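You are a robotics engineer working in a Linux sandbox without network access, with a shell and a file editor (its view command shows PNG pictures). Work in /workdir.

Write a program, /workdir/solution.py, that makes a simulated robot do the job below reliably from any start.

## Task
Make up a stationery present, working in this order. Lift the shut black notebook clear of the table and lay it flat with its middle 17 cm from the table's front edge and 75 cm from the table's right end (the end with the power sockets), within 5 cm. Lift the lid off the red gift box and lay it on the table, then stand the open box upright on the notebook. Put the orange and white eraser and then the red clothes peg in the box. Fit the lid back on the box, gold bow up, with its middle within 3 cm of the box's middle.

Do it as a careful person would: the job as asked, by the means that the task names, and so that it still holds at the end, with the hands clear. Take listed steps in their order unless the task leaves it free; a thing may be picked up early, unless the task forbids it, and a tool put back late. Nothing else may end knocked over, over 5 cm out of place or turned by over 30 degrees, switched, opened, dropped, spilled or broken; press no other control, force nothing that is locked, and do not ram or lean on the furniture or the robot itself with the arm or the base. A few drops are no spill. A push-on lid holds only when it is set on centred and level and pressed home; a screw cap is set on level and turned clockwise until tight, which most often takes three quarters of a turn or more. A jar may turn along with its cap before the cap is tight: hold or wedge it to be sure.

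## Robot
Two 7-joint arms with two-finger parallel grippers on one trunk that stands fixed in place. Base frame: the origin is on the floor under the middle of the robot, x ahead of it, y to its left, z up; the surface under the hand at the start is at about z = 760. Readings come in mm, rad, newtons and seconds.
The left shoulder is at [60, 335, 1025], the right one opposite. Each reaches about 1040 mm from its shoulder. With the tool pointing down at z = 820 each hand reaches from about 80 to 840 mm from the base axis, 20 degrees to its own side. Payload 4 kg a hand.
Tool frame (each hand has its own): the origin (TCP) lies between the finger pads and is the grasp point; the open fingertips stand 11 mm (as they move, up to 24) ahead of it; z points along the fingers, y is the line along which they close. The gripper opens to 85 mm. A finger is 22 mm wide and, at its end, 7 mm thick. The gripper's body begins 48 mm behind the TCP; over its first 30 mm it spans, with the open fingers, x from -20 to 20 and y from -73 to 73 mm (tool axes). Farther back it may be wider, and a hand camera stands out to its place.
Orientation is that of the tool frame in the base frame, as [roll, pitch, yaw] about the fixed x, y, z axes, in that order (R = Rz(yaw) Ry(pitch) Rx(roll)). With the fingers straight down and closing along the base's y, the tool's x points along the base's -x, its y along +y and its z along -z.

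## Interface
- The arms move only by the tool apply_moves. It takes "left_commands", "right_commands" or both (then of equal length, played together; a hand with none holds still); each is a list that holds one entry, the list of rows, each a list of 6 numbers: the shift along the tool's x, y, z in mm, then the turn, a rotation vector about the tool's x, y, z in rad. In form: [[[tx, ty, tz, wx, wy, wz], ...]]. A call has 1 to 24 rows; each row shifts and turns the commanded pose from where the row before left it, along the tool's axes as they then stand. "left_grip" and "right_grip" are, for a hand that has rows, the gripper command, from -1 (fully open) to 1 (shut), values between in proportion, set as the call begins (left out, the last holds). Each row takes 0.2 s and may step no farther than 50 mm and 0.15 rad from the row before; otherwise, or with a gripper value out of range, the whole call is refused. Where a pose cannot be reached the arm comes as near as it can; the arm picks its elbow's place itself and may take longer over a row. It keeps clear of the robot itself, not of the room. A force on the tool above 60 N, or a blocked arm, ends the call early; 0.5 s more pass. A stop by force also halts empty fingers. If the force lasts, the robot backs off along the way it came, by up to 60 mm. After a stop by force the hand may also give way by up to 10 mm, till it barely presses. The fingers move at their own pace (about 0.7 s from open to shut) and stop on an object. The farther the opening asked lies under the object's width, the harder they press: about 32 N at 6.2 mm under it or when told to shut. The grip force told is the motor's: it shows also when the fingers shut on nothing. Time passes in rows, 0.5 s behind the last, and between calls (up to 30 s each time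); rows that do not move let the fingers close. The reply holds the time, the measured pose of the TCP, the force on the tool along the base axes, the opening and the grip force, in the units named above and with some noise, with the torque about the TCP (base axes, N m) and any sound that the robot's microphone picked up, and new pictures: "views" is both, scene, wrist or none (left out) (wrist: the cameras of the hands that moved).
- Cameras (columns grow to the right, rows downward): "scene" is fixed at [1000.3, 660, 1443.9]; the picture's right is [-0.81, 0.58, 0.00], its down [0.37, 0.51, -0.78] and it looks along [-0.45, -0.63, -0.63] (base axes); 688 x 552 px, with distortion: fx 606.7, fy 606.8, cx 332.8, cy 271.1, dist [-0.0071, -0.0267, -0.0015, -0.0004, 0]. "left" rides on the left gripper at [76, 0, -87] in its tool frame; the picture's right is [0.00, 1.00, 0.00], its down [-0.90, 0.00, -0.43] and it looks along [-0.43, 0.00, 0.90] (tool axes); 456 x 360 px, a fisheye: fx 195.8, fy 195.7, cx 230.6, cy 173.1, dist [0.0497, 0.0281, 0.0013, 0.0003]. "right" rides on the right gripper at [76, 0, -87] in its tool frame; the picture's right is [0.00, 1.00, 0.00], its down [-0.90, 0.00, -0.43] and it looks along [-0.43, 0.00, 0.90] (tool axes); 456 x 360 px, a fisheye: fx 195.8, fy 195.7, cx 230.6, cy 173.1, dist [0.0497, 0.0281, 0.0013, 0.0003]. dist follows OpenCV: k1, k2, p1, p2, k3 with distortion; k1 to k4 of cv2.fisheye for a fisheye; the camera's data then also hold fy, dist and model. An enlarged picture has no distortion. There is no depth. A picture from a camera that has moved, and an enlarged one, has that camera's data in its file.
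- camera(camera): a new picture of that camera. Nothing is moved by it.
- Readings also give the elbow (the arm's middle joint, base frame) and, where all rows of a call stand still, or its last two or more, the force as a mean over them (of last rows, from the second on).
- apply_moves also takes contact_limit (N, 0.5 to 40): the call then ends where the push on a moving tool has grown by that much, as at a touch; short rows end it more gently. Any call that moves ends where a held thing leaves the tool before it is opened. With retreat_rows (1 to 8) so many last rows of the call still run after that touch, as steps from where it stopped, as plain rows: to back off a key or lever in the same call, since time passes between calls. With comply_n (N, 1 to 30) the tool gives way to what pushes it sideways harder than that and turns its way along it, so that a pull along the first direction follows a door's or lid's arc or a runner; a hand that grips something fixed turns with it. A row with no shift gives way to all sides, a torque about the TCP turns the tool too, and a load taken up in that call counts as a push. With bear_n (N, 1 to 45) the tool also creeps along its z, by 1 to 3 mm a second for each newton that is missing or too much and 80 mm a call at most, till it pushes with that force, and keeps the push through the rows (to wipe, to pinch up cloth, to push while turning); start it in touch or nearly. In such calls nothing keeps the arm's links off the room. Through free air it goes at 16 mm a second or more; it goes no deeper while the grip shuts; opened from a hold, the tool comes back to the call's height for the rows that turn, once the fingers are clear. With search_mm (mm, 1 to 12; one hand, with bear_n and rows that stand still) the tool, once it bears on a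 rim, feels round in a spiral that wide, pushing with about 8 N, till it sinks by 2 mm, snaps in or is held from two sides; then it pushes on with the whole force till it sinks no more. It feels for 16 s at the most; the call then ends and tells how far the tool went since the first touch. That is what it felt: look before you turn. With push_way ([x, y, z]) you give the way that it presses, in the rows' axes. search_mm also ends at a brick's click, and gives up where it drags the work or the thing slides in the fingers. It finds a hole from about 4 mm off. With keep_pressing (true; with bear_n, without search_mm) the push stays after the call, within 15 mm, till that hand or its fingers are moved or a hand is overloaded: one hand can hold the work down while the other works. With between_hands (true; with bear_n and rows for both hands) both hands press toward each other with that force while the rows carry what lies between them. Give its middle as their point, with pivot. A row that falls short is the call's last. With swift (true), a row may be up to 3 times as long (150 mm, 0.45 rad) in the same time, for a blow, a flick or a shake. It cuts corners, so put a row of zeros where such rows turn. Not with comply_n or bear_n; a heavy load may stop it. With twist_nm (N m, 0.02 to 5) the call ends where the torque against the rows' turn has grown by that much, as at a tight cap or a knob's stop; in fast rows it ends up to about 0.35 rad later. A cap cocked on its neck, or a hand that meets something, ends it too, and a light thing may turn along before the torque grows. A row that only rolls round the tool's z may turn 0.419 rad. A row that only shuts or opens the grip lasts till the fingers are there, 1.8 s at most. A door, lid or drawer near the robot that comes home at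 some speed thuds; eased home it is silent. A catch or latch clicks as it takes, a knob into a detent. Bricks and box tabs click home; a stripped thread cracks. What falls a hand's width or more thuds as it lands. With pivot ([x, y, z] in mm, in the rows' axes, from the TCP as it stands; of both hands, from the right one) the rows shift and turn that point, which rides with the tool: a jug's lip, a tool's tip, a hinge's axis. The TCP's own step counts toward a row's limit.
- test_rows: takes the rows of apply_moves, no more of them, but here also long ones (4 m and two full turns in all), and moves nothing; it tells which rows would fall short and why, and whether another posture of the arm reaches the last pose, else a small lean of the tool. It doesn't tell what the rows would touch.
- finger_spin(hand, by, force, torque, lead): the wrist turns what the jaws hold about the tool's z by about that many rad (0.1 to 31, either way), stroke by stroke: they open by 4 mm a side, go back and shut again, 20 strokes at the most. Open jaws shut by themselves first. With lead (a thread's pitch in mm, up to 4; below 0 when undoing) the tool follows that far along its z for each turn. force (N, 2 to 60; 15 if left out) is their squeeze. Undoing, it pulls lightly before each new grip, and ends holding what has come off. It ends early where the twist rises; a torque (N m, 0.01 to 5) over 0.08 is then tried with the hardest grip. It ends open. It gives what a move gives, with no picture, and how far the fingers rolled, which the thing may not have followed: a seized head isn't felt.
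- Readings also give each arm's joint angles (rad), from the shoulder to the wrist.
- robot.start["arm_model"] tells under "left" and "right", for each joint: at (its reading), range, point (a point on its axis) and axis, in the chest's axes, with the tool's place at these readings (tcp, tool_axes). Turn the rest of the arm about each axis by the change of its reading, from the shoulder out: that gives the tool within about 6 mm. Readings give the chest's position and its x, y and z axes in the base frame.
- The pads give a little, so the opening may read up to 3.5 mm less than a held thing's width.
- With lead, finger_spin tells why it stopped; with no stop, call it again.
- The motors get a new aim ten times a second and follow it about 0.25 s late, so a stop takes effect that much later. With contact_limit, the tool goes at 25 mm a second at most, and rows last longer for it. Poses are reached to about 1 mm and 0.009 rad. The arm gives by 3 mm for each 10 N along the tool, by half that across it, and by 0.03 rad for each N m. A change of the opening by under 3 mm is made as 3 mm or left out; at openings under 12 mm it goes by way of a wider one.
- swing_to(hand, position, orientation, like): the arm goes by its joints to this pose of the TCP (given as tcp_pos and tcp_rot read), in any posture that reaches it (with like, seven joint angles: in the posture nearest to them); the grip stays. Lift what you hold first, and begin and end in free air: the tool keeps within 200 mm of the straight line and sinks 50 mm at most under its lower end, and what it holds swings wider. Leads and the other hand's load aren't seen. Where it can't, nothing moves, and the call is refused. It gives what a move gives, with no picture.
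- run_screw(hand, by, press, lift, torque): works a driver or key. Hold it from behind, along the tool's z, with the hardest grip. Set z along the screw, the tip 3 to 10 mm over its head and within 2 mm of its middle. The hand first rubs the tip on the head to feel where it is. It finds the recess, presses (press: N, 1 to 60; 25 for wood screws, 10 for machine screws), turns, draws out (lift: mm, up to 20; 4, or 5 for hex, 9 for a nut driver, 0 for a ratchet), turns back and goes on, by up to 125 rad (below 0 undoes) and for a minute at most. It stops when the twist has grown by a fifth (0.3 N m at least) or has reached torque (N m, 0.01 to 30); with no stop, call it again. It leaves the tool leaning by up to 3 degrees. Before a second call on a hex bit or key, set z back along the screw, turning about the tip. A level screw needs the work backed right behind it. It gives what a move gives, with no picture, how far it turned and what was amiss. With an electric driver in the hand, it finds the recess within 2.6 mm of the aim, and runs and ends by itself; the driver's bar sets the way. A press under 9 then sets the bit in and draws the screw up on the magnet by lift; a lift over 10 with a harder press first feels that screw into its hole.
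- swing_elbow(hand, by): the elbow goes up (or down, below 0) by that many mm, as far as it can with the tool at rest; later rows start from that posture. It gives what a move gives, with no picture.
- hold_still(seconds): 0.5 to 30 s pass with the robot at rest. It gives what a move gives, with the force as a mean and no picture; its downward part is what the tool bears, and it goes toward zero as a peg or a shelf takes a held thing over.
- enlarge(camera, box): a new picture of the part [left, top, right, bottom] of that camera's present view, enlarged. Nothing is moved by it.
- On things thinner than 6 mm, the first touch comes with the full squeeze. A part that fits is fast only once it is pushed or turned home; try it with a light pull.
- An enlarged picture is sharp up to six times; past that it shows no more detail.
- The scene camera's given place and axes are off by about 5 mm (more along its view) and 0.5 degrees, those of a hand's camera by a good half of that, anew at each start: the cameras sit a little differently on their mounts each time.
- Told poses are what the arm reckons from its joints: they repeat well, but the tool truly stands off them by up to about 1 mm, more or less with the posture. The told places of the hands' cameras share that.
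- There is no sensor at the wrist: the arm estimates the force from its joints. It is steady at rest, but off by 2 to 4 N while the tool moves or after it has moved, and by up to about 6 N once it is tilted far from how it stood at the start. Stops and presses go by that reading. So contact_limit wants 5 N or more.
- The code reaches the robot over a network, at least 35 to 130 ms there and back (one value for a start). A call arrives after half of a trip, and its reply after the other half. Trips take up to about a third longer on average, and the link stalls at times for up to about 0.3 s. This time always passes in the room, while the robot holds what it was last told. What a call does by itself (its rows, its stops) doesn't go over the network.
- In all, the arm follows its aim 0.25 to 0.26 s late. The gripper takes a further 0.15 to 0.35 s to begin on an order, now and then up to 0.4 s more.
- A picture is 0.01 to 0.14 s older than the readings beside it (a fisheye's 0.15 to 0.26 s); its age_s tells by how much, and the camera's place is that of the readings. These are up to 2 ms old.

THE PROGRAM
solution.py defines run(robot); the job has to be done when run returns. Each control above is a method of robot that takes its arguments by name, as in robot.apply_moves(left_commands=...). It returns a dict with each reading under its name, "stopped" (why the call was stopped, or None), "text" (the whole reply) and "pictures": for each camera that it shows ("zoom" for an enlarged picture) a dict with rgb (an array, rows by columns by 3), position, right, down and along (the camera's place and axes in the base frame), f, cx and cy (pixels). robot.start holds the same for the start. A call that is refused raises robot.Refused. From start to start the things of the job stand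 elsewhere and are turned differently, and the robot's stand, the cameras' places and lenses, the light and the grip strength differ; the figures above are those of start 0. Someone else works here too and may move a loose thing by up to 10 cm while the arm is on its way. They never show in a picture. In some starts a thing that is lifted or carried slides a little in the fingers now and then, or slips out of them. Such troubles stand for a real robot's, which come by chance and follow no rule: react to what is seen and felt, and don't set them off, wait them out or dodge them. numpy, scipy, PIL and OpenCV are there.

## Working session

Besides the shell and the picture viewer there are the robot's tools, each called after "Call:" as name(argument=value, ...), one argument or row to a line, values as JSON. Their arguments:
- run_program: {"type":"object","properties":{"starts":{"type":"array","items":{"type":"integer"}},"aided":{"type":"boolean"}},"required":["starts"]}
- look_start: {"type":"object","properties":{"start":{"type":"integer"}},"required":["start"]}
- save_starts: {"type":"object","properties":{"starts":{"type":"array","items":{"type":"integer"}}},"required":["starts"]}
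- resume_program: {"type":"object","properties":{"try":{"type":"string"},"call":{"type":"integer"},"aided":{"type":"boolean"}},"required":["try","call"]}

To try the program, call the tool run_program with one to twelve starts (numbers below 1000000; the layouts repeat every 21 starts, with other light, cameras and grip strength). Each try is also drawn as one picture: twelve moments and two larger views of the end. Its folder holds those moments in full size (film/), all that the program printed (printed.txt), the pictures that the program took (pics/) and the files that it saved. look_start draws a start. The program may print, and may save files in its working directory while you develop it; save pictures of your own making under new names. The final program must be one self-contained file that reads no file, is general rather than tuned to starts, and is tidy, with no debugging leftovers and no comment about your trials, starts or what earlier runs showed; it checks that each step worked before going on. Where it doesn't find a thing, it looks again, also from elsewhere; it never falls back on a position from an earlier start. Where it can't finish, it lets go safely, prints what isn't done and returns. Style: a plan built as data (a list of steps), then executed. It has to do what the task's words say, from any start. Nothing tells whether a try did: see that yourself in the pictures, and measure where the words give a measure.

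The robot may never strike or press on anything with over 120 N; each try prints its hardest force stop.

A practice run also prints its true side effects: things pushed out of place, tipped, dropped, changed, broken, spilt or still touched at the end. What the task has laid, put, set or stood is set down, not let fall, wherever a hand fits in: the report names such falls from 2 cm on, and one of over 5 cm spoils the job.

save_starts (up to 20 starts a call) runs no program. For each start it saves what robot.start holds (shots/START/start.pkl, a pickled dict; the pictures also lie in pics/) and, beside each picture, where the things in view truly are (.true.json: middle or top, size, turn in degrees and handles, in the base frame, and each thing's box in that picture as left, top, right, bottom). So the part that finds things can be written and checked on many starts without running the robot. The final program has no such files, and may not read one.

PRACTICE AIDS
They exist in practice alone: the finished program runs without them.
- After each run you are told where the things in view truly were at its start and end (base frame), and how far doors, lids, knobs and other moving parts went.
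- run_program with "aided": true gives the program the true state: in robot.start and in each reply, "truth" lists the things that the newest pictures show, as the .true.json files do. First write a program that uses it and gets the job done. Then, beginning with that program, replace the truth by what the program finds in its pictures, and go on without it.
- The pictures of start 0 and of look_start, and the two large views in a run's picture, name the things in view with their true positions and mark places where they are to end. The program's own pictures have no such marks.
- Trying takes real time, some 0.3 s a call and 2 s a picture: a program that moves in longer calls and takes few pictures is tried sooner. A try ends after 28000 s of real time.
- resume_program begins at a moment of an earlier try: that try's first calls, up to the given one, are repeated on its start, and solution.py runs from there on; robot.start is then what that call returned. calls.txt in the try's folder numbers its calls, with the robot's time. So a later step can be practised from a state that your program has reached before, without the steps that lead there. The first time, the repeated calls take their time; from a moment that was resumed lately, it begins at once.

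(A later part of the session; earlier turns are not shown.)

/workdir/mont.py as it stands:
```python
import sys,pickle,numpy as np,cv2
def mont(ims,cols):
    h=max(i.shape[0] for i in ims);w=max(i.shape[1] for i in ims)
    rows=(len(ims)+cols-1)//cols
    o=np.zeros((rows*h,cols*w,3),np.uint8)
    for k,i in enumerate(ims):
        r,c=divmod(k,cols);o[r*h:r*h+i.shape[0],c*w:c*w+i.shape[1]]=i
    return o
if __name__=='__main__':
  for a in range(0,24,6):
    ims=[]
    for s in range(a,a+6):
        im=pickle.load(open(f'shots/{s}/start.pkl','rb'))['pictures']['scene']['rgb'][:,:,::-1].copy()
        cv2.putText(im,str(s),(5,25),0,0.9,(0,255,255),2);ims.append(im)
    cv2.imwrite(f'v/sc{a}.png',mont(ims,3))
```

View /workdir/v/a.png

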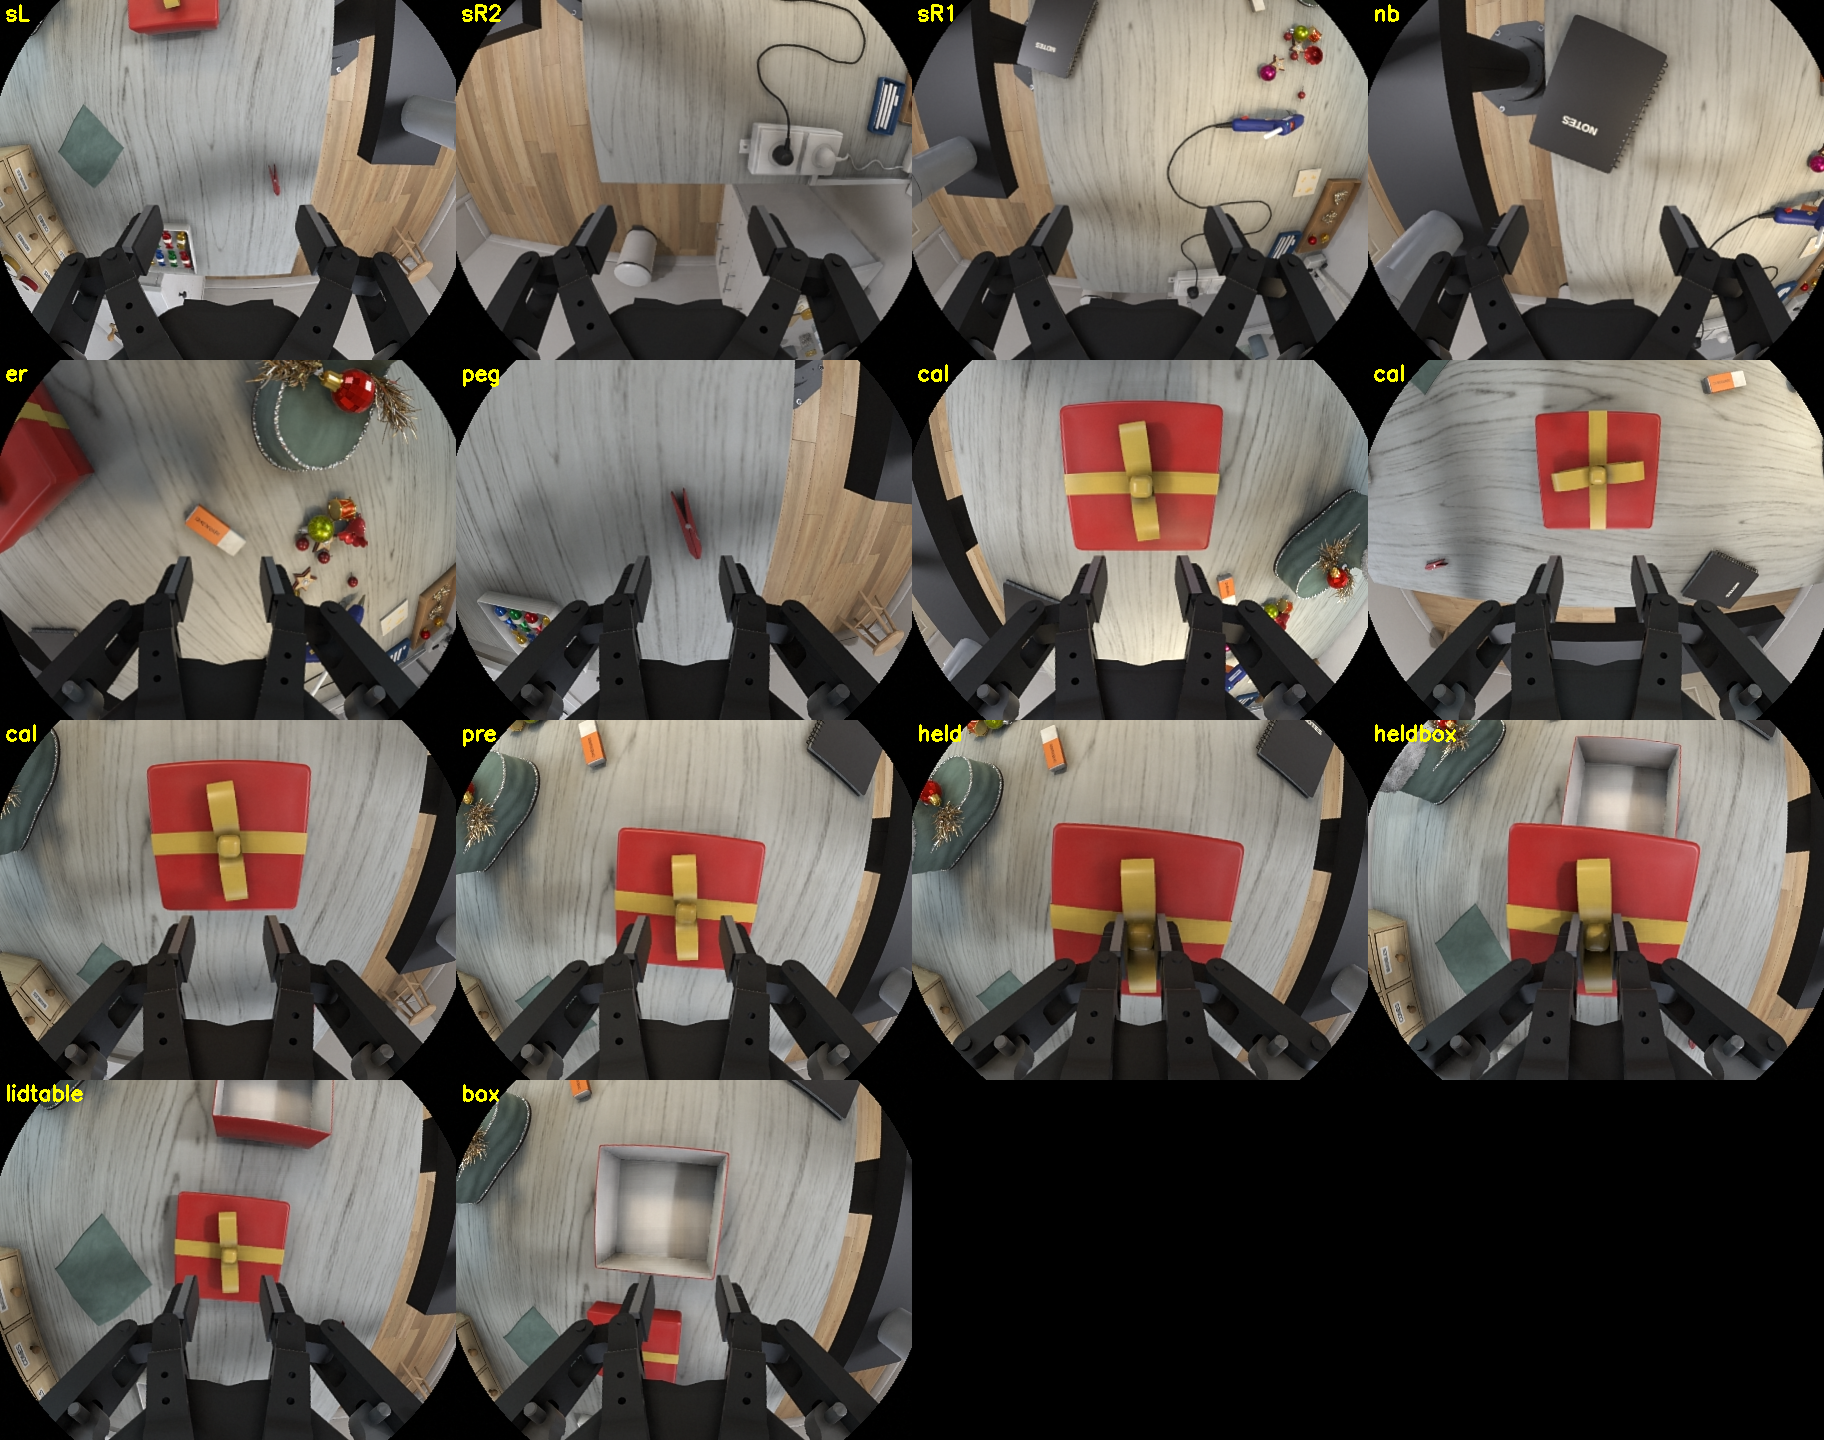

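View /workdir/start0/pics/000_scene.png

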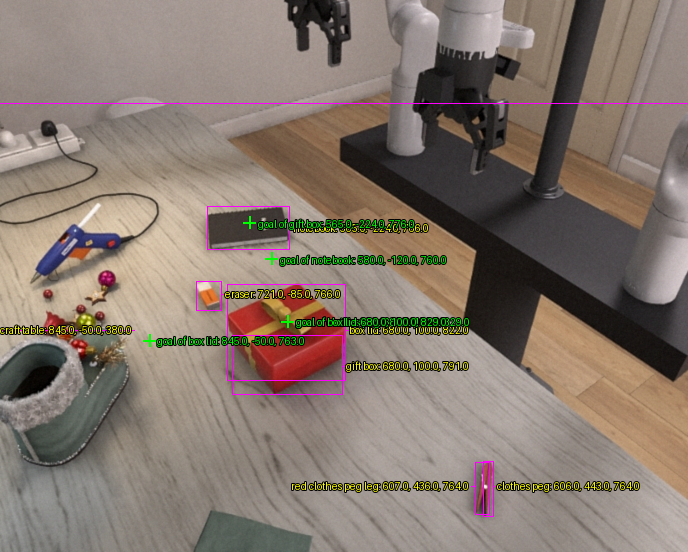

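```bash
cd /workdir && cat > tab2.py <<'E'
import json
for s in range(21):
    T={}
    for c in ['scene','left','right']:
        for t in json.load(open(f'shots/{s}/pics/000_{c}.true.json'))['things']:
            T.setdefault(t['name'],t)
    g=lambda n:(lambda t:'%4d %4d %4d'%(*t['centre'][:2],t['yaw']) if t else '   -    -    -')(T.get(n))
    tb=T['craft table']['centre']
    print('%2d'%s,'front %d end %d goal %d %d'%(tb[0]-430,tb[1]-820,tb[0]-260,tb[1]-70),'| nb',g('notebook'),'| box',g('gift box'),'| er',g('eraser'),'| peg',g('clothes peg'))
E
python3 tab2.py; python3 -c "
import pickle
st=pickle.load(open('shots/0/start.pkl','rb'));print(st.keys());print(st['text'][:1500])"; nproc; python3 -c "import cv2,scipy,numpy,sys;print(cv2.__version__,scipy.__version__,numpy.__version__,sys.version)"
```

```text
 0 front 415 end -870 goal 585 -120 | nb  565 -224   65 | box  680  100  -90 | er  721  -85  -98 | peg  606  443 -144
 1 front 365 end -920 goal 535 -170 | nb  465 -275  178 | box  630   50  -90 | er  709 -213   81 | peg  466  144   47
 2 front 415 end -870 goal 585 -120 | nb  525 -372  114 | box  680  100  -90 | er  758 -190   65 | peg  447  336 -156
 3 front 365 end -920 goal 535 -170 | nb  517 -502  126 | box  630   50  -90 | er  692 -260   98 | peg  585  300 -155
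 4 front 315 end -870 goal 485 -120 | nb  459 -276 -178 | box  580  100  -90 | er  608 -164   24 | peg  490  481  145
 5 front 365 end -870 goal 535 -120 | nb  499 -524 -125 | box  630  100  -90 | er  724 -159  -14 | peg  510   86   35
 6 front 365 end -820 goal 535 -70 | nb  467 -116  169 | box  630  150  -90 | er  725   28  -32 | peg  458  294  -22
 7 front 315 end -820 goal 485 -70 | nb  372 -101  157 | box  580  150  -90 | er  713  -25  -69 | peg  411  492  106
 8 front 415 end -870 goal 585 -120 | nb  584 -195  -47 | box  680  100  -90 | er  742 -122   41 | peg  558  170   35
 9 front 365 end -920 goal 535 -170 | nb  472 -198   76 | box  630   50  -90 | er  638 -300  122 | peg  515  316  -99
10 front 415 end -870 goal 585 -120 | nb  520 -219  141 | box  680  100  -90 | er  732 -180  108 | peg  467  387    0
11 front 365 end -920 goal 535 -170 | nb  547 -560 -163 | box  630   50  -90 | er  688 -173   74 | peg  511  179  164
12 front 365 end -820 goal 535 -70 | nb  551 -215  176 | box  630  150  -90 | er  735 -115  102 | peg  589  484 -127
13 front 365 end -870 goal 535 -120 | nb  466 -199 -136 | box  630  100  -90 | er  705 -158   75 | peg  439  168  -46
14 front 365 end -870 goal 535 -120 | nb  483 -391   28 | box  630  100  -90 | er  718 -199 -113 | peg  516  235   99
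15 front 415 end -870 goal 585 -120 | nb  554 -542  -77 | box  680  100  -90 | er  674 -283  -65 | peg  512  165  117
16 front 415 end -920 goal 585 -170 | nb  562 -287  111 | box  680   50  -90 | er  699 -338  146 | peg  539  117   42
17 front 415 end -820 goal 585 -70 | nb  515  -50  -95 | box  680  150  -90 | er  696 -227  146 | peg  582  465   12
18 front 365 end -870 goal 535 -120 | nb  443 -480   51 | box  630  100  -90 | er  696 -152  -72 | peg  456  443   21
19 front 365 end -920 goal 535 -170 | nb  485 -516   76 | box  630   50  -90 | er  704 -228  172 | peg  516   50 -134
20 front 365 end -820 goal 535 -70 | nb  421 -486    5 | box  630  150  -90 | er  742  -29   82 | peg  401  248   10
dict_keys(['stopped', 'text', 'time', 'left_tcp_pos', 'left_tcp_rot', 'left_ft_force', 'left_wrist_torque', 'left_width', 'left_finger_force', 'left_joint angles', 'left_elbow', 'right_tcp_pos', 'right_tcp_rot', 'right_ft_force', 'right_wrist_torque', 'right_width', 'right_finger_force', 'right_joint angles', 'right_elbow', 'chest position', 'chest axes', 'pictures', 'arm_model'])
time: 0.0
left_tcp_pos: [431.8, 156.3, 1049.3]
left_tcp_rot: [3.14, -0.002, -3.142]
left_ft_force: [0.0, 0.0, 0.0]
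left_wrist_torque: [0.0, 0.0, 0.0]
left_width: 85.1
left_finger_force: 0.1
left_joint angles: [0.038, 0.298, -0.536, 1.539, 0.155, 1.349, 2.553]
left_elbow: [181.0, 332.1, 1428.1]
right_tcp_pos: [424.6, -176.4, 1091.3]
right_tcp_rot: [-3.141, 0.0, 3.14]
right_ft_force: [0.0, 0.0, 0.0]
right_wrist_torque: [0.0, 0.0, 0.0]
right_width: 85.1
right_finger_force: 0.1
right_joint angles: [-0.269, 0.316, -0.92, 1.464, 0.25, 1.485, 2.492]
right_elbow: [179.0, -370.9, 1426.1]
chest position: [0.1, -0.1, 1025.0]
chest axes: [[1.0, -0.0002, 0.0], [0.0002, 1.0, 0.0], [0.0, 0.0, 1.0]]
2
4.12.0 1.16.1 2.3.5 3.13.15 (main, Aug  5 2026, 12:25:43) [GCC 15.3.0]
```

```bash
cd /workdir && mkdir -p parts && cat > parts/a_geom.py <<'E'
"""Make up a stationery present: notebook, gift box, eraser, clothes peg and lid.

Lengths are in mm, angles in rad and forces in N, in the robot's base frame unless said otherwise.
"""
from dataclasses import dataclass, replace
from functools import partial
from itertools import product

import cv2
import numpy as np
from scipy.optimize import least_squares
from scipy.spatial.transform import Rotation

TABLE_Z = 760.0
QUARTER = np.pi / 2
UP = np.array([0.0, 0.0, 1.0])
FINGERS_DOWN = np.diag([-1.0, 1.0, -1.0])
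SIDE = {"left": 1, "right": -1}


class Trouble(Exception):
    """An action did not go as it should; the step is to be tried afresh."""


# ---------------------------------------------------------------- geometry

def wrap(angle, period=2 * np.pi):
    return (angle + period / 2) % period - period / 2


def heading(angle):
    return np.array([np.cos(angle), np.sin(angle), 0.0])


def turn(vector):
    return Rotation.from_rotvec(vector).as_matrix()


def leaning(toward):
    """The rotation that tips the vertical toward a level vector, by that vector's length."""
    return turn(np.cross(UP, [toward[0], toward[1], 0.0]))


def apart(a, b):
    return float(np.hypot(a[0] - b[0], a[1] - b[1]))


class Pose:
    """A place, a yaw that counts whole turns, and the level vector toward which the top leans."""

    def __init__(self, place, yaw=0.0, lean=(0.0, 0.0)):
        self.place = np.array(place, float)
        self.yaw = float(yaw)
        self.lean = np.array(lean[:2], float)
        self.axes = leaning(self.lean) @ turn(self.yaw * UP)

    @staticmethod
    def of(place, axes, near_yaw=0.0):
        top = axes[:, 2]
        slant = np.hypot(top[0], top[1])
        lean = top[:2] * np.arctan2(slant, top[2]) / max(slant, 1e-12)
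        level = leaning(-lean) @ axes
        return Pose(place, near_yaw + wrap(np.arctan2(level[1, 0], level[0, 0]) - near_yaw), lean)

    @property
    def tool_axes(self):
        return self.axes @ FINGERS_DOWN

    def outer(self, points):
        return self.place + np.asarray(points, float) @ self.axes.T

    def inner(self, points):
        return (np.asarray(points, float) - self.place) @ self.axes

    def shifted(self, shift):
        return Pose(self.place + shift, self.yaw, self.lean)

    def at_height(self, z):
        return self.shifted((z - self.place[2]) * UP)

    def toward(self, other, share):
        return Pose(self.place + share * (other.place - self.place),
                    self.yaw + share * (other.yaw - self.yaw),
                    self.lean + share * (other.lean - self.lean))

    def carried(self, start, end):
        """Where this pose gets to if it rides along with a body that goes from start to end."""
        return Pose.of(end.outer(start.inner(self.place)), end.axes @ start.axes.T @ self.axes,
                       self.yaw + end.yaw - start.yaw)


def fingertip_reach(opening):
    """How far the fingertips stand ahead of the TCP; they swing on parallel links."""
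    return np.sqrt(57.15 ** 2 - (opening / 2 - 5.5) ** 2) - 33.1


def finger_sections(opening):
    """Rectangular cuts through both fingers from the tips up, in the axes of the hand's Pose."""
    pad, tip = opening / 2, -fingertip_reach(opening)
    cuts = [(tip, 11, pad, pad + 7), (tip + 34, 11, pad, pad + 13), (tip + 44, 14, pad - 1, pad + 22),
            (tip + 55, 17, pad - 6, pad + 35), (66, 20, 0, max(62, pad + 31))]
    return np.array([[[(x * half, side * y, z) for x in (-1, 1) for y in (near, far)]
                      for z, half, near, far in cuts] for side in (-1, 1)])
E
cat > parts/b_view.py <<'E'


# ---------------------------------------------------------------- pictures

class View:
    """A picture of a hand's fisheye camera, to be read at points in space."""

    def __init__(self, picture, hand_pose, opening, mount_error):
        self.rgb = np.asarray(picture["rgb"], np.float32)
        self.origin = np.array(picture["position"]) + hand_pose.axes @ mount_error
        self.axes = np.array([picture["right"], picture["down"], picture["along"]])
        self.focal = np.array([picture["f"], picture["fy"]])
        self.centre = np.array([picture["cx"], picture["cy"]])
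        self.dist = np.array(picture["dist"])
        rows, columns = np.indices(self.rgb.shape[:2])
        self.open = (np.hypot(columns - self.centre[0], rows - self.centre[1]) < 1.2 * self.focal[0]).astype(np.uint8)
        for finger in hand_pose.outer(finger_sections(opening)):
            for lower, upper in zip(finger, finger[1:]):
                self.cover(np.vstack([lower, upper]))
        self.cover(hand_pose.outer(list(product((-20, 20), (-70, 0, 70), (50, 66)))))

    def pixels(self, points):
        local = (points - self.origin) @ self.axes.T
        radius = np.maximum(np.hypot(local[..., 0], local[..., 1]), 1e-9)
        angle = np.arctan2(radius, local[..., 2])
        bent = angle * np.polyval([*self.dist[::-1], 1.0], angle ** 2)
        return (self.centre + self.focal * local[..., :2] * (bent / radius)[..., None]).astype(np.float32)

    def cover(self, corners):
        """Leave out the part of the picture that a convex body hides."""
        between = [corners[:, None] * share + corners[None] * (1 - share) for share in (0.25, 0.5)]
        hull = cv2.convexHull(np.round(self.pixels(np.reshape(between, (-1, 3)))).astype(np.int32))
        cv2.fillConvexPoly(self.open, hull, 0)
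        cv2.polylines(self.open, [hull], True, 0, 9)

    def read(self, points):
        """The colours at a grid of points, and which of the points are in sight."""
        pixels = self.pixels(points)
        colours = cv2.remap(self.rgb, pixels, None, cv2.INTER_CUBIC, borderMode=cv2.BORDER_REPLICATE)
        return np.maximum(colours, 0), cv2.remap(self.open, pixels, None, cv2.INTER_NEAREST) > 0

    def plan(self, z, radius, cell, middle=None):
        """The level plane at z seen from above: its points, their colours, and which are in sight."""
        middle = self.origin if middle is None else middle
        steps = np.arange(-radius, radius + cell / 2, cell)
        x, y = np.meshgrid(middle[0] + steps, middle[1] + steps)
        points = np.dstack([x, y, np.full_like(x, z)])
        return (points, *self.read(points))

    def balance(self, table):
        """Scale the colours so that the table top is about (1, 1, 1)."""
        points, colours, seen = self.plan(TABLE_Z, 300, 6)
        seen &= table.holds(points)
        self.rgb = self.rgb / np.maximum(np.median(colours[seen] if seen.any() else self.rgb[self.open > 0], axis=0), 1)
E
cat > tv.py <<'E'
import pickle,json,glob,numpy as np,cv2,types,sys
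from mont import mont
S=types.ModuleType('S');sys.modules['S']=S
exec(''.join(open(f).read() for f in sorted(glob.glob('parts/[a-z]_*.py'))),S.__dict__)
def handpose(r,h): return S.Pose.of(r[h+'_tcp_pos'],S.Rotation.from_euler('xyz',r[h+'_tcp_rot']).as_matrix()@S.FINGERS_DOWN)
def near():
    for s in (7,15,28,34):
        D=pickle.load(open(f'runs/011_start{s}/data.pkl','rb'))
        tb=next(t for t in D[0]['truth'] if t['name']=='craft table')
        for d in D:
            h=d['hand'];P=handpose(d['last'],h)
            yield s,d['tag'],S.View(d['pic'],P,d['last'][h+'_width'],np.zeros(3)),{t['name']:t for t in d['truth']},P,tb
def far():
    for s in range(40):
        st=pickle.load(open(f'shots/{s}/start.pkl','rb'));T={}
        for c in ('scene','left','right'):
            for t in json.load(open(f'shots/{s}/pics/000_{c}.true.json'))['things']:T.setdefault(t['name'],t)
        for h in('left','right'):
            P=handpose(st,h)
            yield s,h,S.View(st['pictures'][h],P,85,np.zeros(3)),T,P,T['craft table']
E
python3 -c "
from tv import *
ims=[]
for s,tag,v,T,P,tb in near():
    if s in(28,) and tag in('sR2','peg','held') or s==34 and tag in('sR1','er','held'):
        im=v.rgb[:,:,::-1].copy();im=np.where(v.open[...,None]>0,im,im*.8+[70,0,0]);ims.append(im.clip(0,255).astype(np.uint8))
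cv2.imwrite('v/a.png',mont(ims,3))
"
```

```text
(no output)
```

View /workdir/v/a.png

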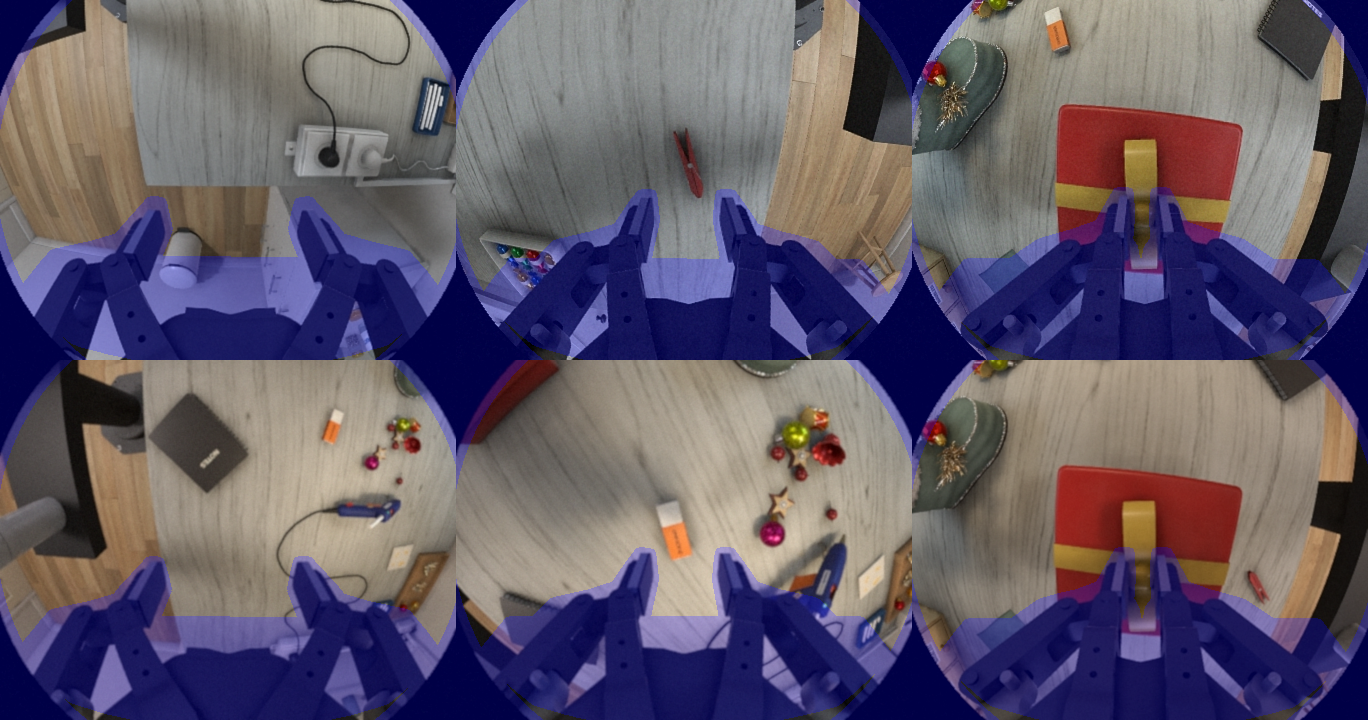

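```bash
cd /workdir && python3 -c "
import pickle
st=pickle.load(open('shots/0/start.pkl','rb'));a=st['arm_model']['left'];print(a)
from tv import *
class Tb:
    def __init__(s,t):s.c=t['centre']
    def holds(s,p,m=0):return (abs(p[...,0]-s.c[0])<430)&(abs(p[...,1]-s.c[1])<820)
ims=[]
for s,tag,v,T,P,tb in near():
    v.balance(Tb(tb))
    for t,n,z,r in(('nb','notebook',773,100),('er','eraser',772,50),('peg','clothes peg',769,50),('box','gift box',822,100),('pre','box lid',824,100)):
        if tag==t:
            p,c,seen=v.plan(z,r,r/150,T[n]['centre']);im=(c[:,:,::-1]*140).clip(0,255).astype(np.uint8)
            Q=S.Pose([*T[n]['centre'][:2],z],np.radians(T[n]['yaw']));a,b=np.array(T[n]['size'][:2])/2
            for q in Q.outer([[a,b,0],[-a,b,0],[-a,-b,0],[a,-b,0],[0,0,0]]):cv2.circle(im,tuple(int(round(k)) for k in (q[:2]-p[0,0,:2])/(r/150)),2,(255,255,0),-1)
            ims.append(im)
cv2.imwrite('v/a.png',mont(ims,5))
"
```

```text
{'at': [0.03822, 0.29897, -0.53529, 1.53868, 0.15516, 1.34879, 2.55272], 'range': [[-3.05433, 3.05433], [-2.19911, 2.19911], [-3.05433, 3.05433], [0.03491, 2.53073], [-3.05433, 3.05433], [-2.04204, 2.04204], [-3.05433, 3.05433]], 'point': [[60.0, 330.0, -128.4], [60.2, 335.4, 0.0], [122.4, 339.4, 201.0], [181.0, 331.6, 403.1], [346.7, 213.5, 357.6], [432.5, 156.0, 334.1], [432.1, 156.1, 166.6]], 'axis': [[0.0, 0.0, -1.0], [0.0382, 0.9993, 0.0], [0.2943, -0.0113, 0.9556], [0.5201, 0.8408, -0.1503], [0.8108, -0.5413, -0.2226], [0.5553, 0.8316, 0.0004], [-0.0017, 0.0017, -1.0]], 'slides': [False, False, False, False, False, False, False], 'tcp': [431.8, 156.3, 24.6], 'tool_axes': [[-1.0, -0.0001, 0.0017], [-0.0001, 1.0, 0.0017], [-0.0017, 0.0017, -1.0]]}
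```

View /workdir/v/a.png

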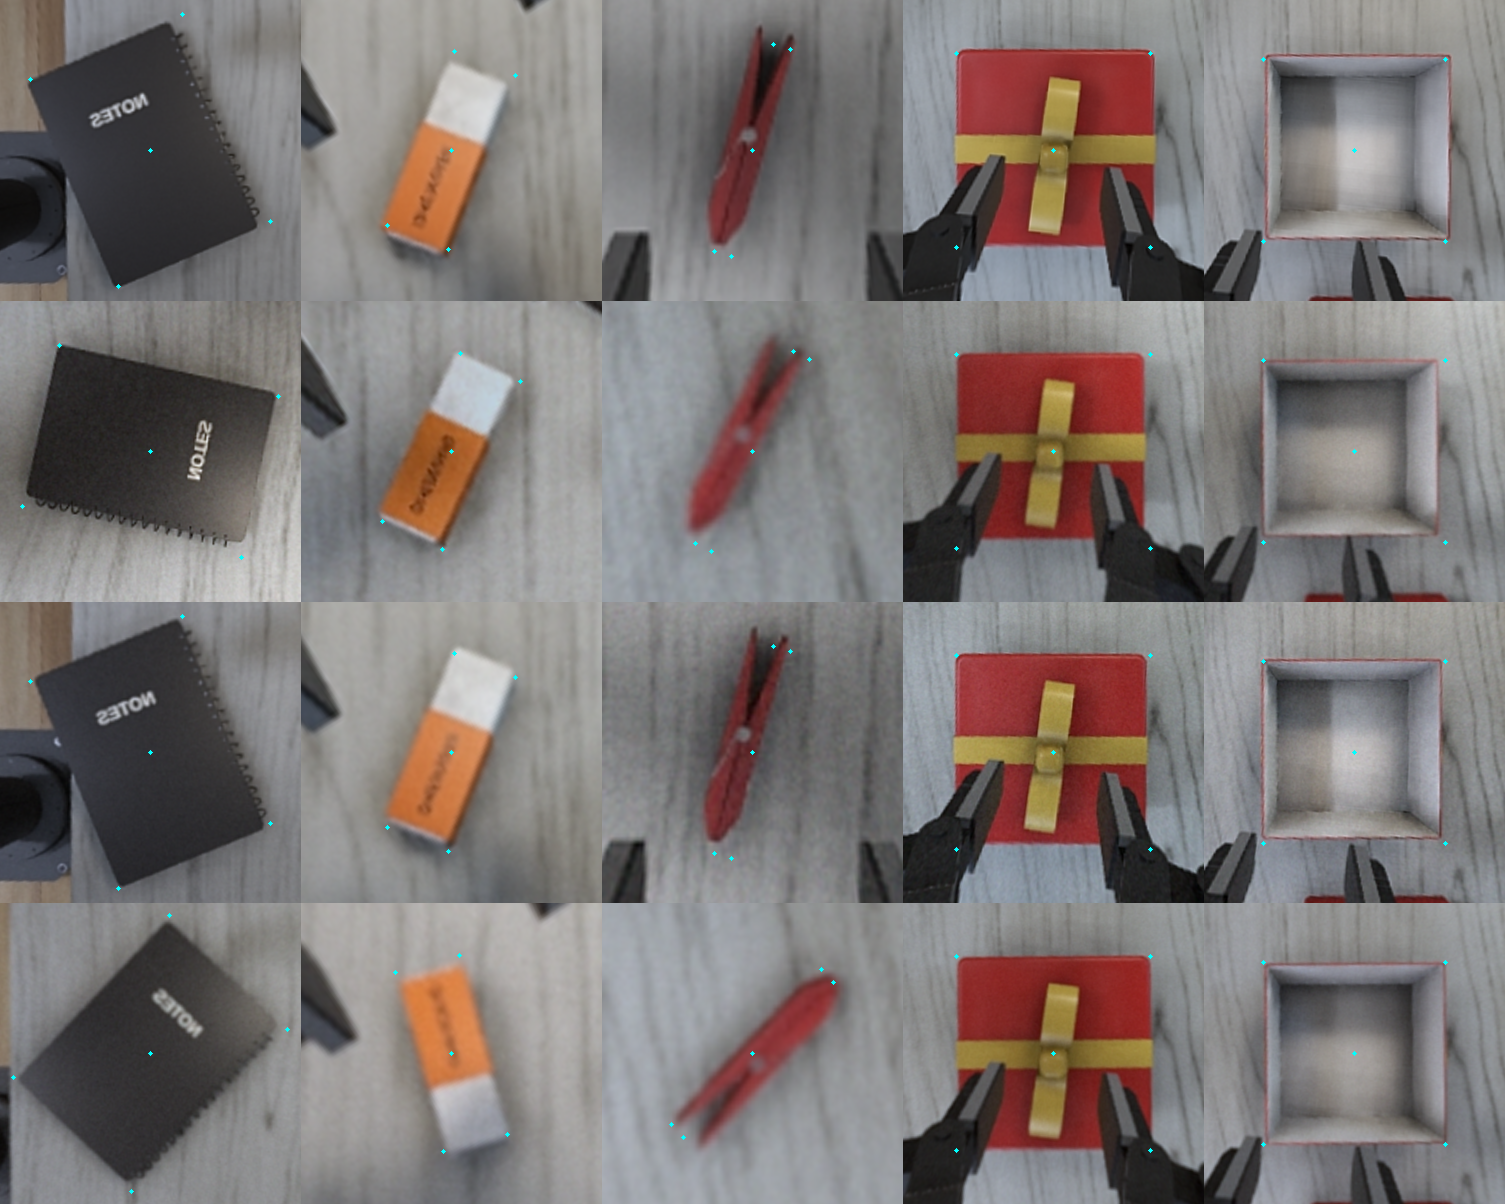

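```bash
cd /workdir && cat > parts/c_find.py <<'E'


# ---------------------------------------------------------------- finding things

def redness(c):
    return (c[..., 0] - c[..., 1]) / (c[..., 0] + c[..., 1] + 0.1)


def yellowness(c):
    return (c[..., 1] - c[..., 2]) / (c[..., 1] + c[..., 2] + 0.1)


def warmth(c):
    return (c[..., 0] - c[..., 2]) / (c[..., 0] + c[..., 2] + 0.1)


def darkness(c):
    return -np.log(c.mean(axis=-1) + 0.05)


def blurred(image, sigma):
    return cv2.GaussianBlur(image.astype(np.float32), (0, 0), sigma)


class Table:
    """The table top, by the corner where its front edge meets its right end."""

    def __init__(self, corner):
        self.corner = corner

    def holds(self, points, margin=0.0):
        local = self.corner.inner(points)
        return (local[..., 0] > margin) & (local[..., 1] > margin)


def find_table(view):
    """The table in a view of its front right corner, told from the warmer colour of the floor."""
    points, colours, seen = view.plan(TABLE_Z, 450, 3)
    rise_y, rise_x = np.gradient(blurred(-warmth(colours), 1.2))
    seen = cv2.erode(seen.astype(np.uint8), np.ones((7, 7))) > 0

    def edge(angle, where):
        """The strength and the offset of the best straight edge that faces this way."""
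        way = heading(angle)
        rise = np.clip(rise_x * way[0] + rise_y * way[1], -0.02, 0.02)[where] / 0.02
        offsets = points[where] @ way
        bins = ((offsets - offsets.min()) / 3).astype(int)
        strength = np.bincount(bins, rise) / np.maximum(np.bincount(bins), 40)
        peak = np.convolve(strength, np.ones(3) / 3, "same")
        return peak.max(), offsets.min() + 3 * (peak.argmax() + 0.5)

    near = seen & (np.abs(points[..., 1] - view.origin[1] - 50) < 200)
    (front_strength, front), yaw = max((edge(a, near), a) for a in np.radians(np.arange(-10, 10.1, 0.5)))
    depth = points @ heading(yaw) - front
    strip = seen & (depth > 15) & (depth < 210) & (points[..., 1] < view.origin[1] + 100)
    if front_strength < 0.4 or not strip.any():
        return None
    end_strength, end = edge(yaw + QUARTER, strip)
    if end_strength < 0.4:
        return None
    return Table(Pose(front * heading(yaw) + end * heading(yaw + QUARTER) + TABLE_Z * UP, yaw))


@dataclass(frozen=True)
class Sighting:
    """Where a thing is: the middle of its top, with the yaw of its length; and how sure that is."""
    pose: Pose
    score: float


@dataclass(frozen=True)
class Outline:
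    """A rectangle whose edge shows as a step (or as a thin line) in some quality of the colour."""
    half: tuple
    quality: callable
    contrast: float
    line: bool = False

    def edge_points(self, count):
        """Points along the four sides, the outward normals there, and each side's distance from the middle."""
        along = np.linspace(-0.86, 0.86, count)
        normals = np.repeat([[1.0, 0, 0], [0, 1.0, 0], [-1.0, 0, 0], [0, -1.0, 0]], count, axis=0)
        points = (normals + np.cross(UP, normals) * np.tile(along, 4)[:, None]) * [*self.half, 0]
        return points, normals, np.abs(normals[:, :2]) @ self.half

    def search(self, view, z, table, middle, radius):
        """The best place and yaw for the outline at height z, within radius of middle."""
        cell = 2.5
        rim = int(np.hypot(*self.half) / cell) + 2
        grid, colours, seen = view.plan(z, radius + rim * cell, cell, middle)
        rise_y, rise_x = np.gradient(blurred(self.quality(colours), 0.8))
        points, normals, _ = self.edge_points(9)
        size = len(grid) - 2 * rim
        places = grid[rim:rim + size, rim:rim + size]
        allowed = table.holds(places) & seen[rim:rim + size, rim:rim + size]
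        best = Sighting(None, 0.0)
        for yaw in np.arange(0, QUARTER if self.half[0] == self.half[1] else np.pi, 0.06):
            axes = turn(yaw * UP)
            sides = []
            for side, normal in zip(np.split(points @ axes.T, 4), normals[::9] @ axes.T):
                step = (rise_x * normal[0] + rise_y * normal[1]) * (4 if self.line else -4) / self.contrast
                step = np.where(seen, np.clip(step, -0.3, 1), np.float32(0.25))
                inset = side - normal * (2.0 if self.line else 0.0)
                sides.append(np.mean([step[j:j + size, i:i + size]
                                      for i, j in np.round(inset[:, :2] / cell).astype(int) + rim], axis=0))
            score = np.mean(sides, axis=0) * allowed
            at = np.unravel_index(score.argmax(), score.shape)
            if score[at] > best.score:
                best = Sighting(Pose(places[at], yaw), float(score[at]))
        return best

    def fit(self, view, guess, reaches=(7.0, 4.0, 2.5), slack=(4.0, 0.03)):
        """The outline's pose near a guess, scored by the share of its visible edge that bears it out.

        slack tells how far the height (mm) and the lean (rad) are expected to differ from the guess.
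        """
        points, normals, distances = self.edge_points(24)
        state = np.zeros(6)

        def posed(s):
            return Pose(guess.place + s[:3], guess.yaw + s[3], guess.lean + s[4:])

        def misses(s):
            pose = posed(s)
            eye, ends = pose.inner(view.origin), pose.inner(found)
            hits = eye + (ends - eye) * (eye[2] / (eye[2] - ends[:, 2]))[:, None]
            return (hits * normals).sum(axis=1) - distances

        def residuals(s):
            miss = misses(s)[clear] / 0.5
            return np.r_[np.sign(miss) * np.sqrt(np.log1p(miss ** 2)), s[:2] / 30, s[2] / slack[0], s[4:] / slack[1]]

        for reach in reaches:
            offsets = np.arange(-reach - 2.5, reach + 2.6, 0.25)
            pose = posed(state)
            colours, seen = view.read(pose.outer(points[:, None] + normals[:, None] * offsets[:, None]))
            profile = cv2.GaussianBlur(self.quality(colours), (13, 1), 2.0)
            inside, on, outside = profile[:, :-20], profile[:, 10:-10], profile[:, 20:]
            strength = on - (inside + outside) / 2 if self.line else inside - outside
            sharpness = strength if self.line else profile[:, 7:-13] - profile[:, 13:-7]
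            peak = sharpness.argmax(axis=1)
            seen = seen.all(axis=1)
            clear = seen & (strength[np.arange(len(peak)), peak] > 0.4 * self.contrast)
            if clear.sum() < 20:
                return Sighting(guess, 0.0)
            found = pose.outer(points + normals * offsets[peak + 10, None])
            state = least_squares(residuals, state, x_scale=[1, 1, 1, 0.01, 0.01, 0.01]).x
        return Sighting(posed(state), (clear & (np.abs(misses(state)) < 1.5)).sum() / max(seen.sum(), 52))


NOTEBOOK_OUTLINE = Outline((74.5, 52.0), darkness, 0.35)
LID_OUTLINE = Outline((64.0, 64.0), warmth, 0.35)
RIM_OUTLINE = Outline((59.8, 59.8), redness, 0.07, line=True)
E
cat > t1.py <<'E'
from tv import *
import time
def TB(tb): return S.Table(S.Pose([tb['centre'][0]-430,tb['centre'][1]-820,760]))
for s,tag,v,T,P,tb in near():
    if tag=='sR2':
        t=S.find_table(v);print(s,'table',t and (np.round(t.corner.place-TB(tb).corner.place,1),t.corner.yaw))
    v.balance(TB(tb))
    for tags,n,O,z in((('nb','sR1'),'notebook',S.NOTEBOOK_OUTLINE,773),(('cal','pre'),'box lid',S.LID_OUTLINE,824),(('lidtable',),'box lid',S.LID_OUTLINE,788),(('box','heldbox'),'gift box',S.RIM_OUTLINE,822)):
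        if tag in tags and n in T:
            t0=time.time();a=O.search(v,z,TB(tb),v.origin,250);t1=time.time();b=O.fit(v,a.pose);t2=time.time()
            c=np.array([*T[n]['centre'][:2],z]);y=np.radians(T[n]['yaw']+90);per=np.pi if n=='notebook' else np.pi/2
            print(s,tag,n,'%.2f'%a.score,np.round(a.pose.place-c,1)[:2],'| %.2f'%b.score,np.round((b.pose.place-c)@S.turn(P.yaw*S.UP),1),'%.1f'%np.degrees(S.wrap(b.pose.yaw-y,per)),np.round(np.degrees(b.pose.lean),1),'%.2f %.2f'%(t1-t0,t2-t1))
E
python3 t1.py
```

```text
7 table (array([3. , 0.2, 0. ]), 0.026179938779914945)
7 sR1 notebook 0.46 [ 4.3 -2.1] | 0.46 [-1.   3.5  9.1] 0.1 [ 3.6 -2.1] 0.09 0.04
7 nb notebook 0.94 [-4.2  1.4] | 0.83 [-2.9 -5.1  1.2] -0.2 [0.2 0.1] 0.09 0.02
7 cal box lid 1.00 [-2.   4.6] | 0.94 [-3.3 -1.4  3.6] -0.0 [ 0.3 -0.6] 0.05 0.02
7 cal box lid 0.99 [2.5 1.9] | 0.96 [-3.7 -1.1  3.2] 0.1 [-1.1 -0.3] 0.05 0.02
7 cal box lid 1.00 [ 0.1 -5.1] | 0.97 [-3.5 -0.8  3.4] 0.1 [-1.   1.2] 0.04 0.02
7 pre box lid 0.82 [ 3.6 -4.6] | 1.00 [-3.  -0.4  4.2] 0.1 [-1.3  1.1] 0.05 0.02
7 heldbox gift box 0.96 [ 0.4 -7. ] | 0.88 [-8.8 -0.1  3.4] -0.9 [ 1.3 -5.5] 0.05 0.03
7 lidtable box lid 0.83 [ 4.2 -5.4] | 0.90 [-3.7 -1.5  4.7] -0.0 [0.  0.9] 0.04 0.02
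7 box gift box 0.94 [ 1.4 -2.5] | 1.00 [-2.5 -1.5  3.9] 0.1 [-0.2  0.1] 0.05 0.02
15 table (array([-5.6,  2.2,  0. ]), -0.017453292519943295)
15 sR1 notebook 0.39 [-118.3  391.1] | 0.36 [-390.4 -117.7    4. ] -6.6 [0.4 1.1] 0.08 0.03
15 nb notebook 0.98 [ 0.8 -3.8] | 0.84 [ 4.7  0.4 -0.3] -0.6 [ 0.2 -0.7] 0.08 0.02
15 cal box lid 0.89 [2.7 2. ] | 0.95 [ 0.4  2.8 -5.4] -0.1 [-0.6 -0.7] 0.05 0.02
15 cal box lid 1.00 [ 1.9 -2.5] | 0.94 [-0.7  3.1 -5.5] -0.0 [-1.  -0.5] 0.05 0.02
15 cal box lid 0.91 [-2.7 -2.4] | 0.94 [-0.6  2.6 -5.4] -0.1 [-0.2  0.9] 0.05 0.02
15 pre box lid 0.79 [-1.9 -3.9] | 0.90 [-1.7  2.4 -6.1] -0.1 [-0.5  0.7] 0.05 0.02
15 heldbox gift box 0.63 [-3.   0.8] | 0.79 [-6.4  2.9 -4.5] -1.0 [ 1.1 -5.4] 0.05 0.04
15 lidtable box lid 0.81 [-2.8 -4.2] | 0.93 [-2.2  2.5 -5.2] -0.1 [-0.1  1.4] 0.05 0.02
15 box gift box 0.53 [-3.2 -1.4] | 0.99 [-1.5  2.8 -4.3] -0.2 [-0.4  0.1] 0.05 0.02
28 table (array([ 6.3, -9.3,  0. ]), 0.04363323129985824)
28 sR1 notebook 0.47 [ 8.2 -7. ] | 0.56 [4.2 6.  9.9] 0.3 [ 4.2 -1.4] 0.09 0.06
28 nb notebook 0.96 [ 0. -1.] | 0.82 [-0.8 -0.6  2.9] 0.7 [0.1 0.4] 0.10 0.02
28 cal box lid 0.94 [-1.9  0.1] | 0.97 [-0.3 -2.2 -2.3] 0.0 [ 1.1 -0.7] 0.05 0.02
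28 cal box lid 0.99 [-0.1 -0.4] | 0.93 [ 1.4 -0.4 -2.8] 0.0 [ 0.2 -0.4] 0.05 0.02
28 cal box lid 0.98 [-2.5 -2.6] | 0.95 [-2.2  2.1 -2. ] 0.1 [-0.6  1.2] 0.05 0.02
28 pre box lid 0.79 [ 0.9 -2.1] | 0.99 [-1.6  2.4 -1.5] 0.1 [-0.8  0.9] 0.05 0.02
28 heldbox gift box 0.75 [-2.1  0.7] | 0.76 [-2.5  1.3 -0.4] -0.1 [ 0.4 -1.4] 0.05 0.02
28 lidtable box lid 0.83 [ 0.7 -4.1] | 0.91 [-3.   1.1 -0.5] -0.2 [-0.   1.2] 0.05 0.03
28 box gift box 0.91 [-2.  -2.9] | 1.00 [-1.8  1.9 -1.1] -0.1 [-0.1  0.4] 0.05 0.01
34 table (array([4.5, 2. , 0. ]), 0.0)
34 sR1 notebook 1.00 [-0.6  0.8] | 0.83 [ 0.3 -0.9 -5. ] -0.6 [1.1 0.8] 0.09 0.03
34 nb notebook 0.99 [ 0.  -0.6] | 0.82 [ 2.2  0.2 -1.4] -1.5 [ 2.  -3.5] 0.08 0.03
34 cal box lid 0.96 [0.9 2.4] | 0.95 [ 0.  -0.7  0.2] -0.5 [-0.5 -0.4] 0.05 0.02
34 cal box lid 1.00 [-0.2  0.4] | 0.95 [-0.1 -0.1 -0.5] -0.4 [-0.2 -0.6] 0.05 0.02
34 cal box lid 0.98 [ 2.6 -0.3] | 0.95 [-0.4 -0.2 -0.2] -0.4 [-0.4  0.8] 0.05 0.02
34 pre box lid 0.83 [ 0.9 -2. ] | 0.97 [-0.6 -0.1  0.2] -0.6 [-1.4  0.7] 0.05 0.01
34 heldbox gift box 0.73 [0.5 1.1] | 0.85 [-5.   0.6 -1.1] -1.2 [ 1.1 -5.9] 0.05 0.05
34 lidtable box lid 0.83 [ 2.4 -0.2] | 0.92 [-0.1 -0.3  0.8] -0.5 [-1.1  1.2] 0.05 0.02
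34 box gift box 0.93 [ 0.1 -0.8] | 1.00 [-0.1 -0.7  0.2] -0.3 [ 0.1 -0.3] 0.05 0.02
```

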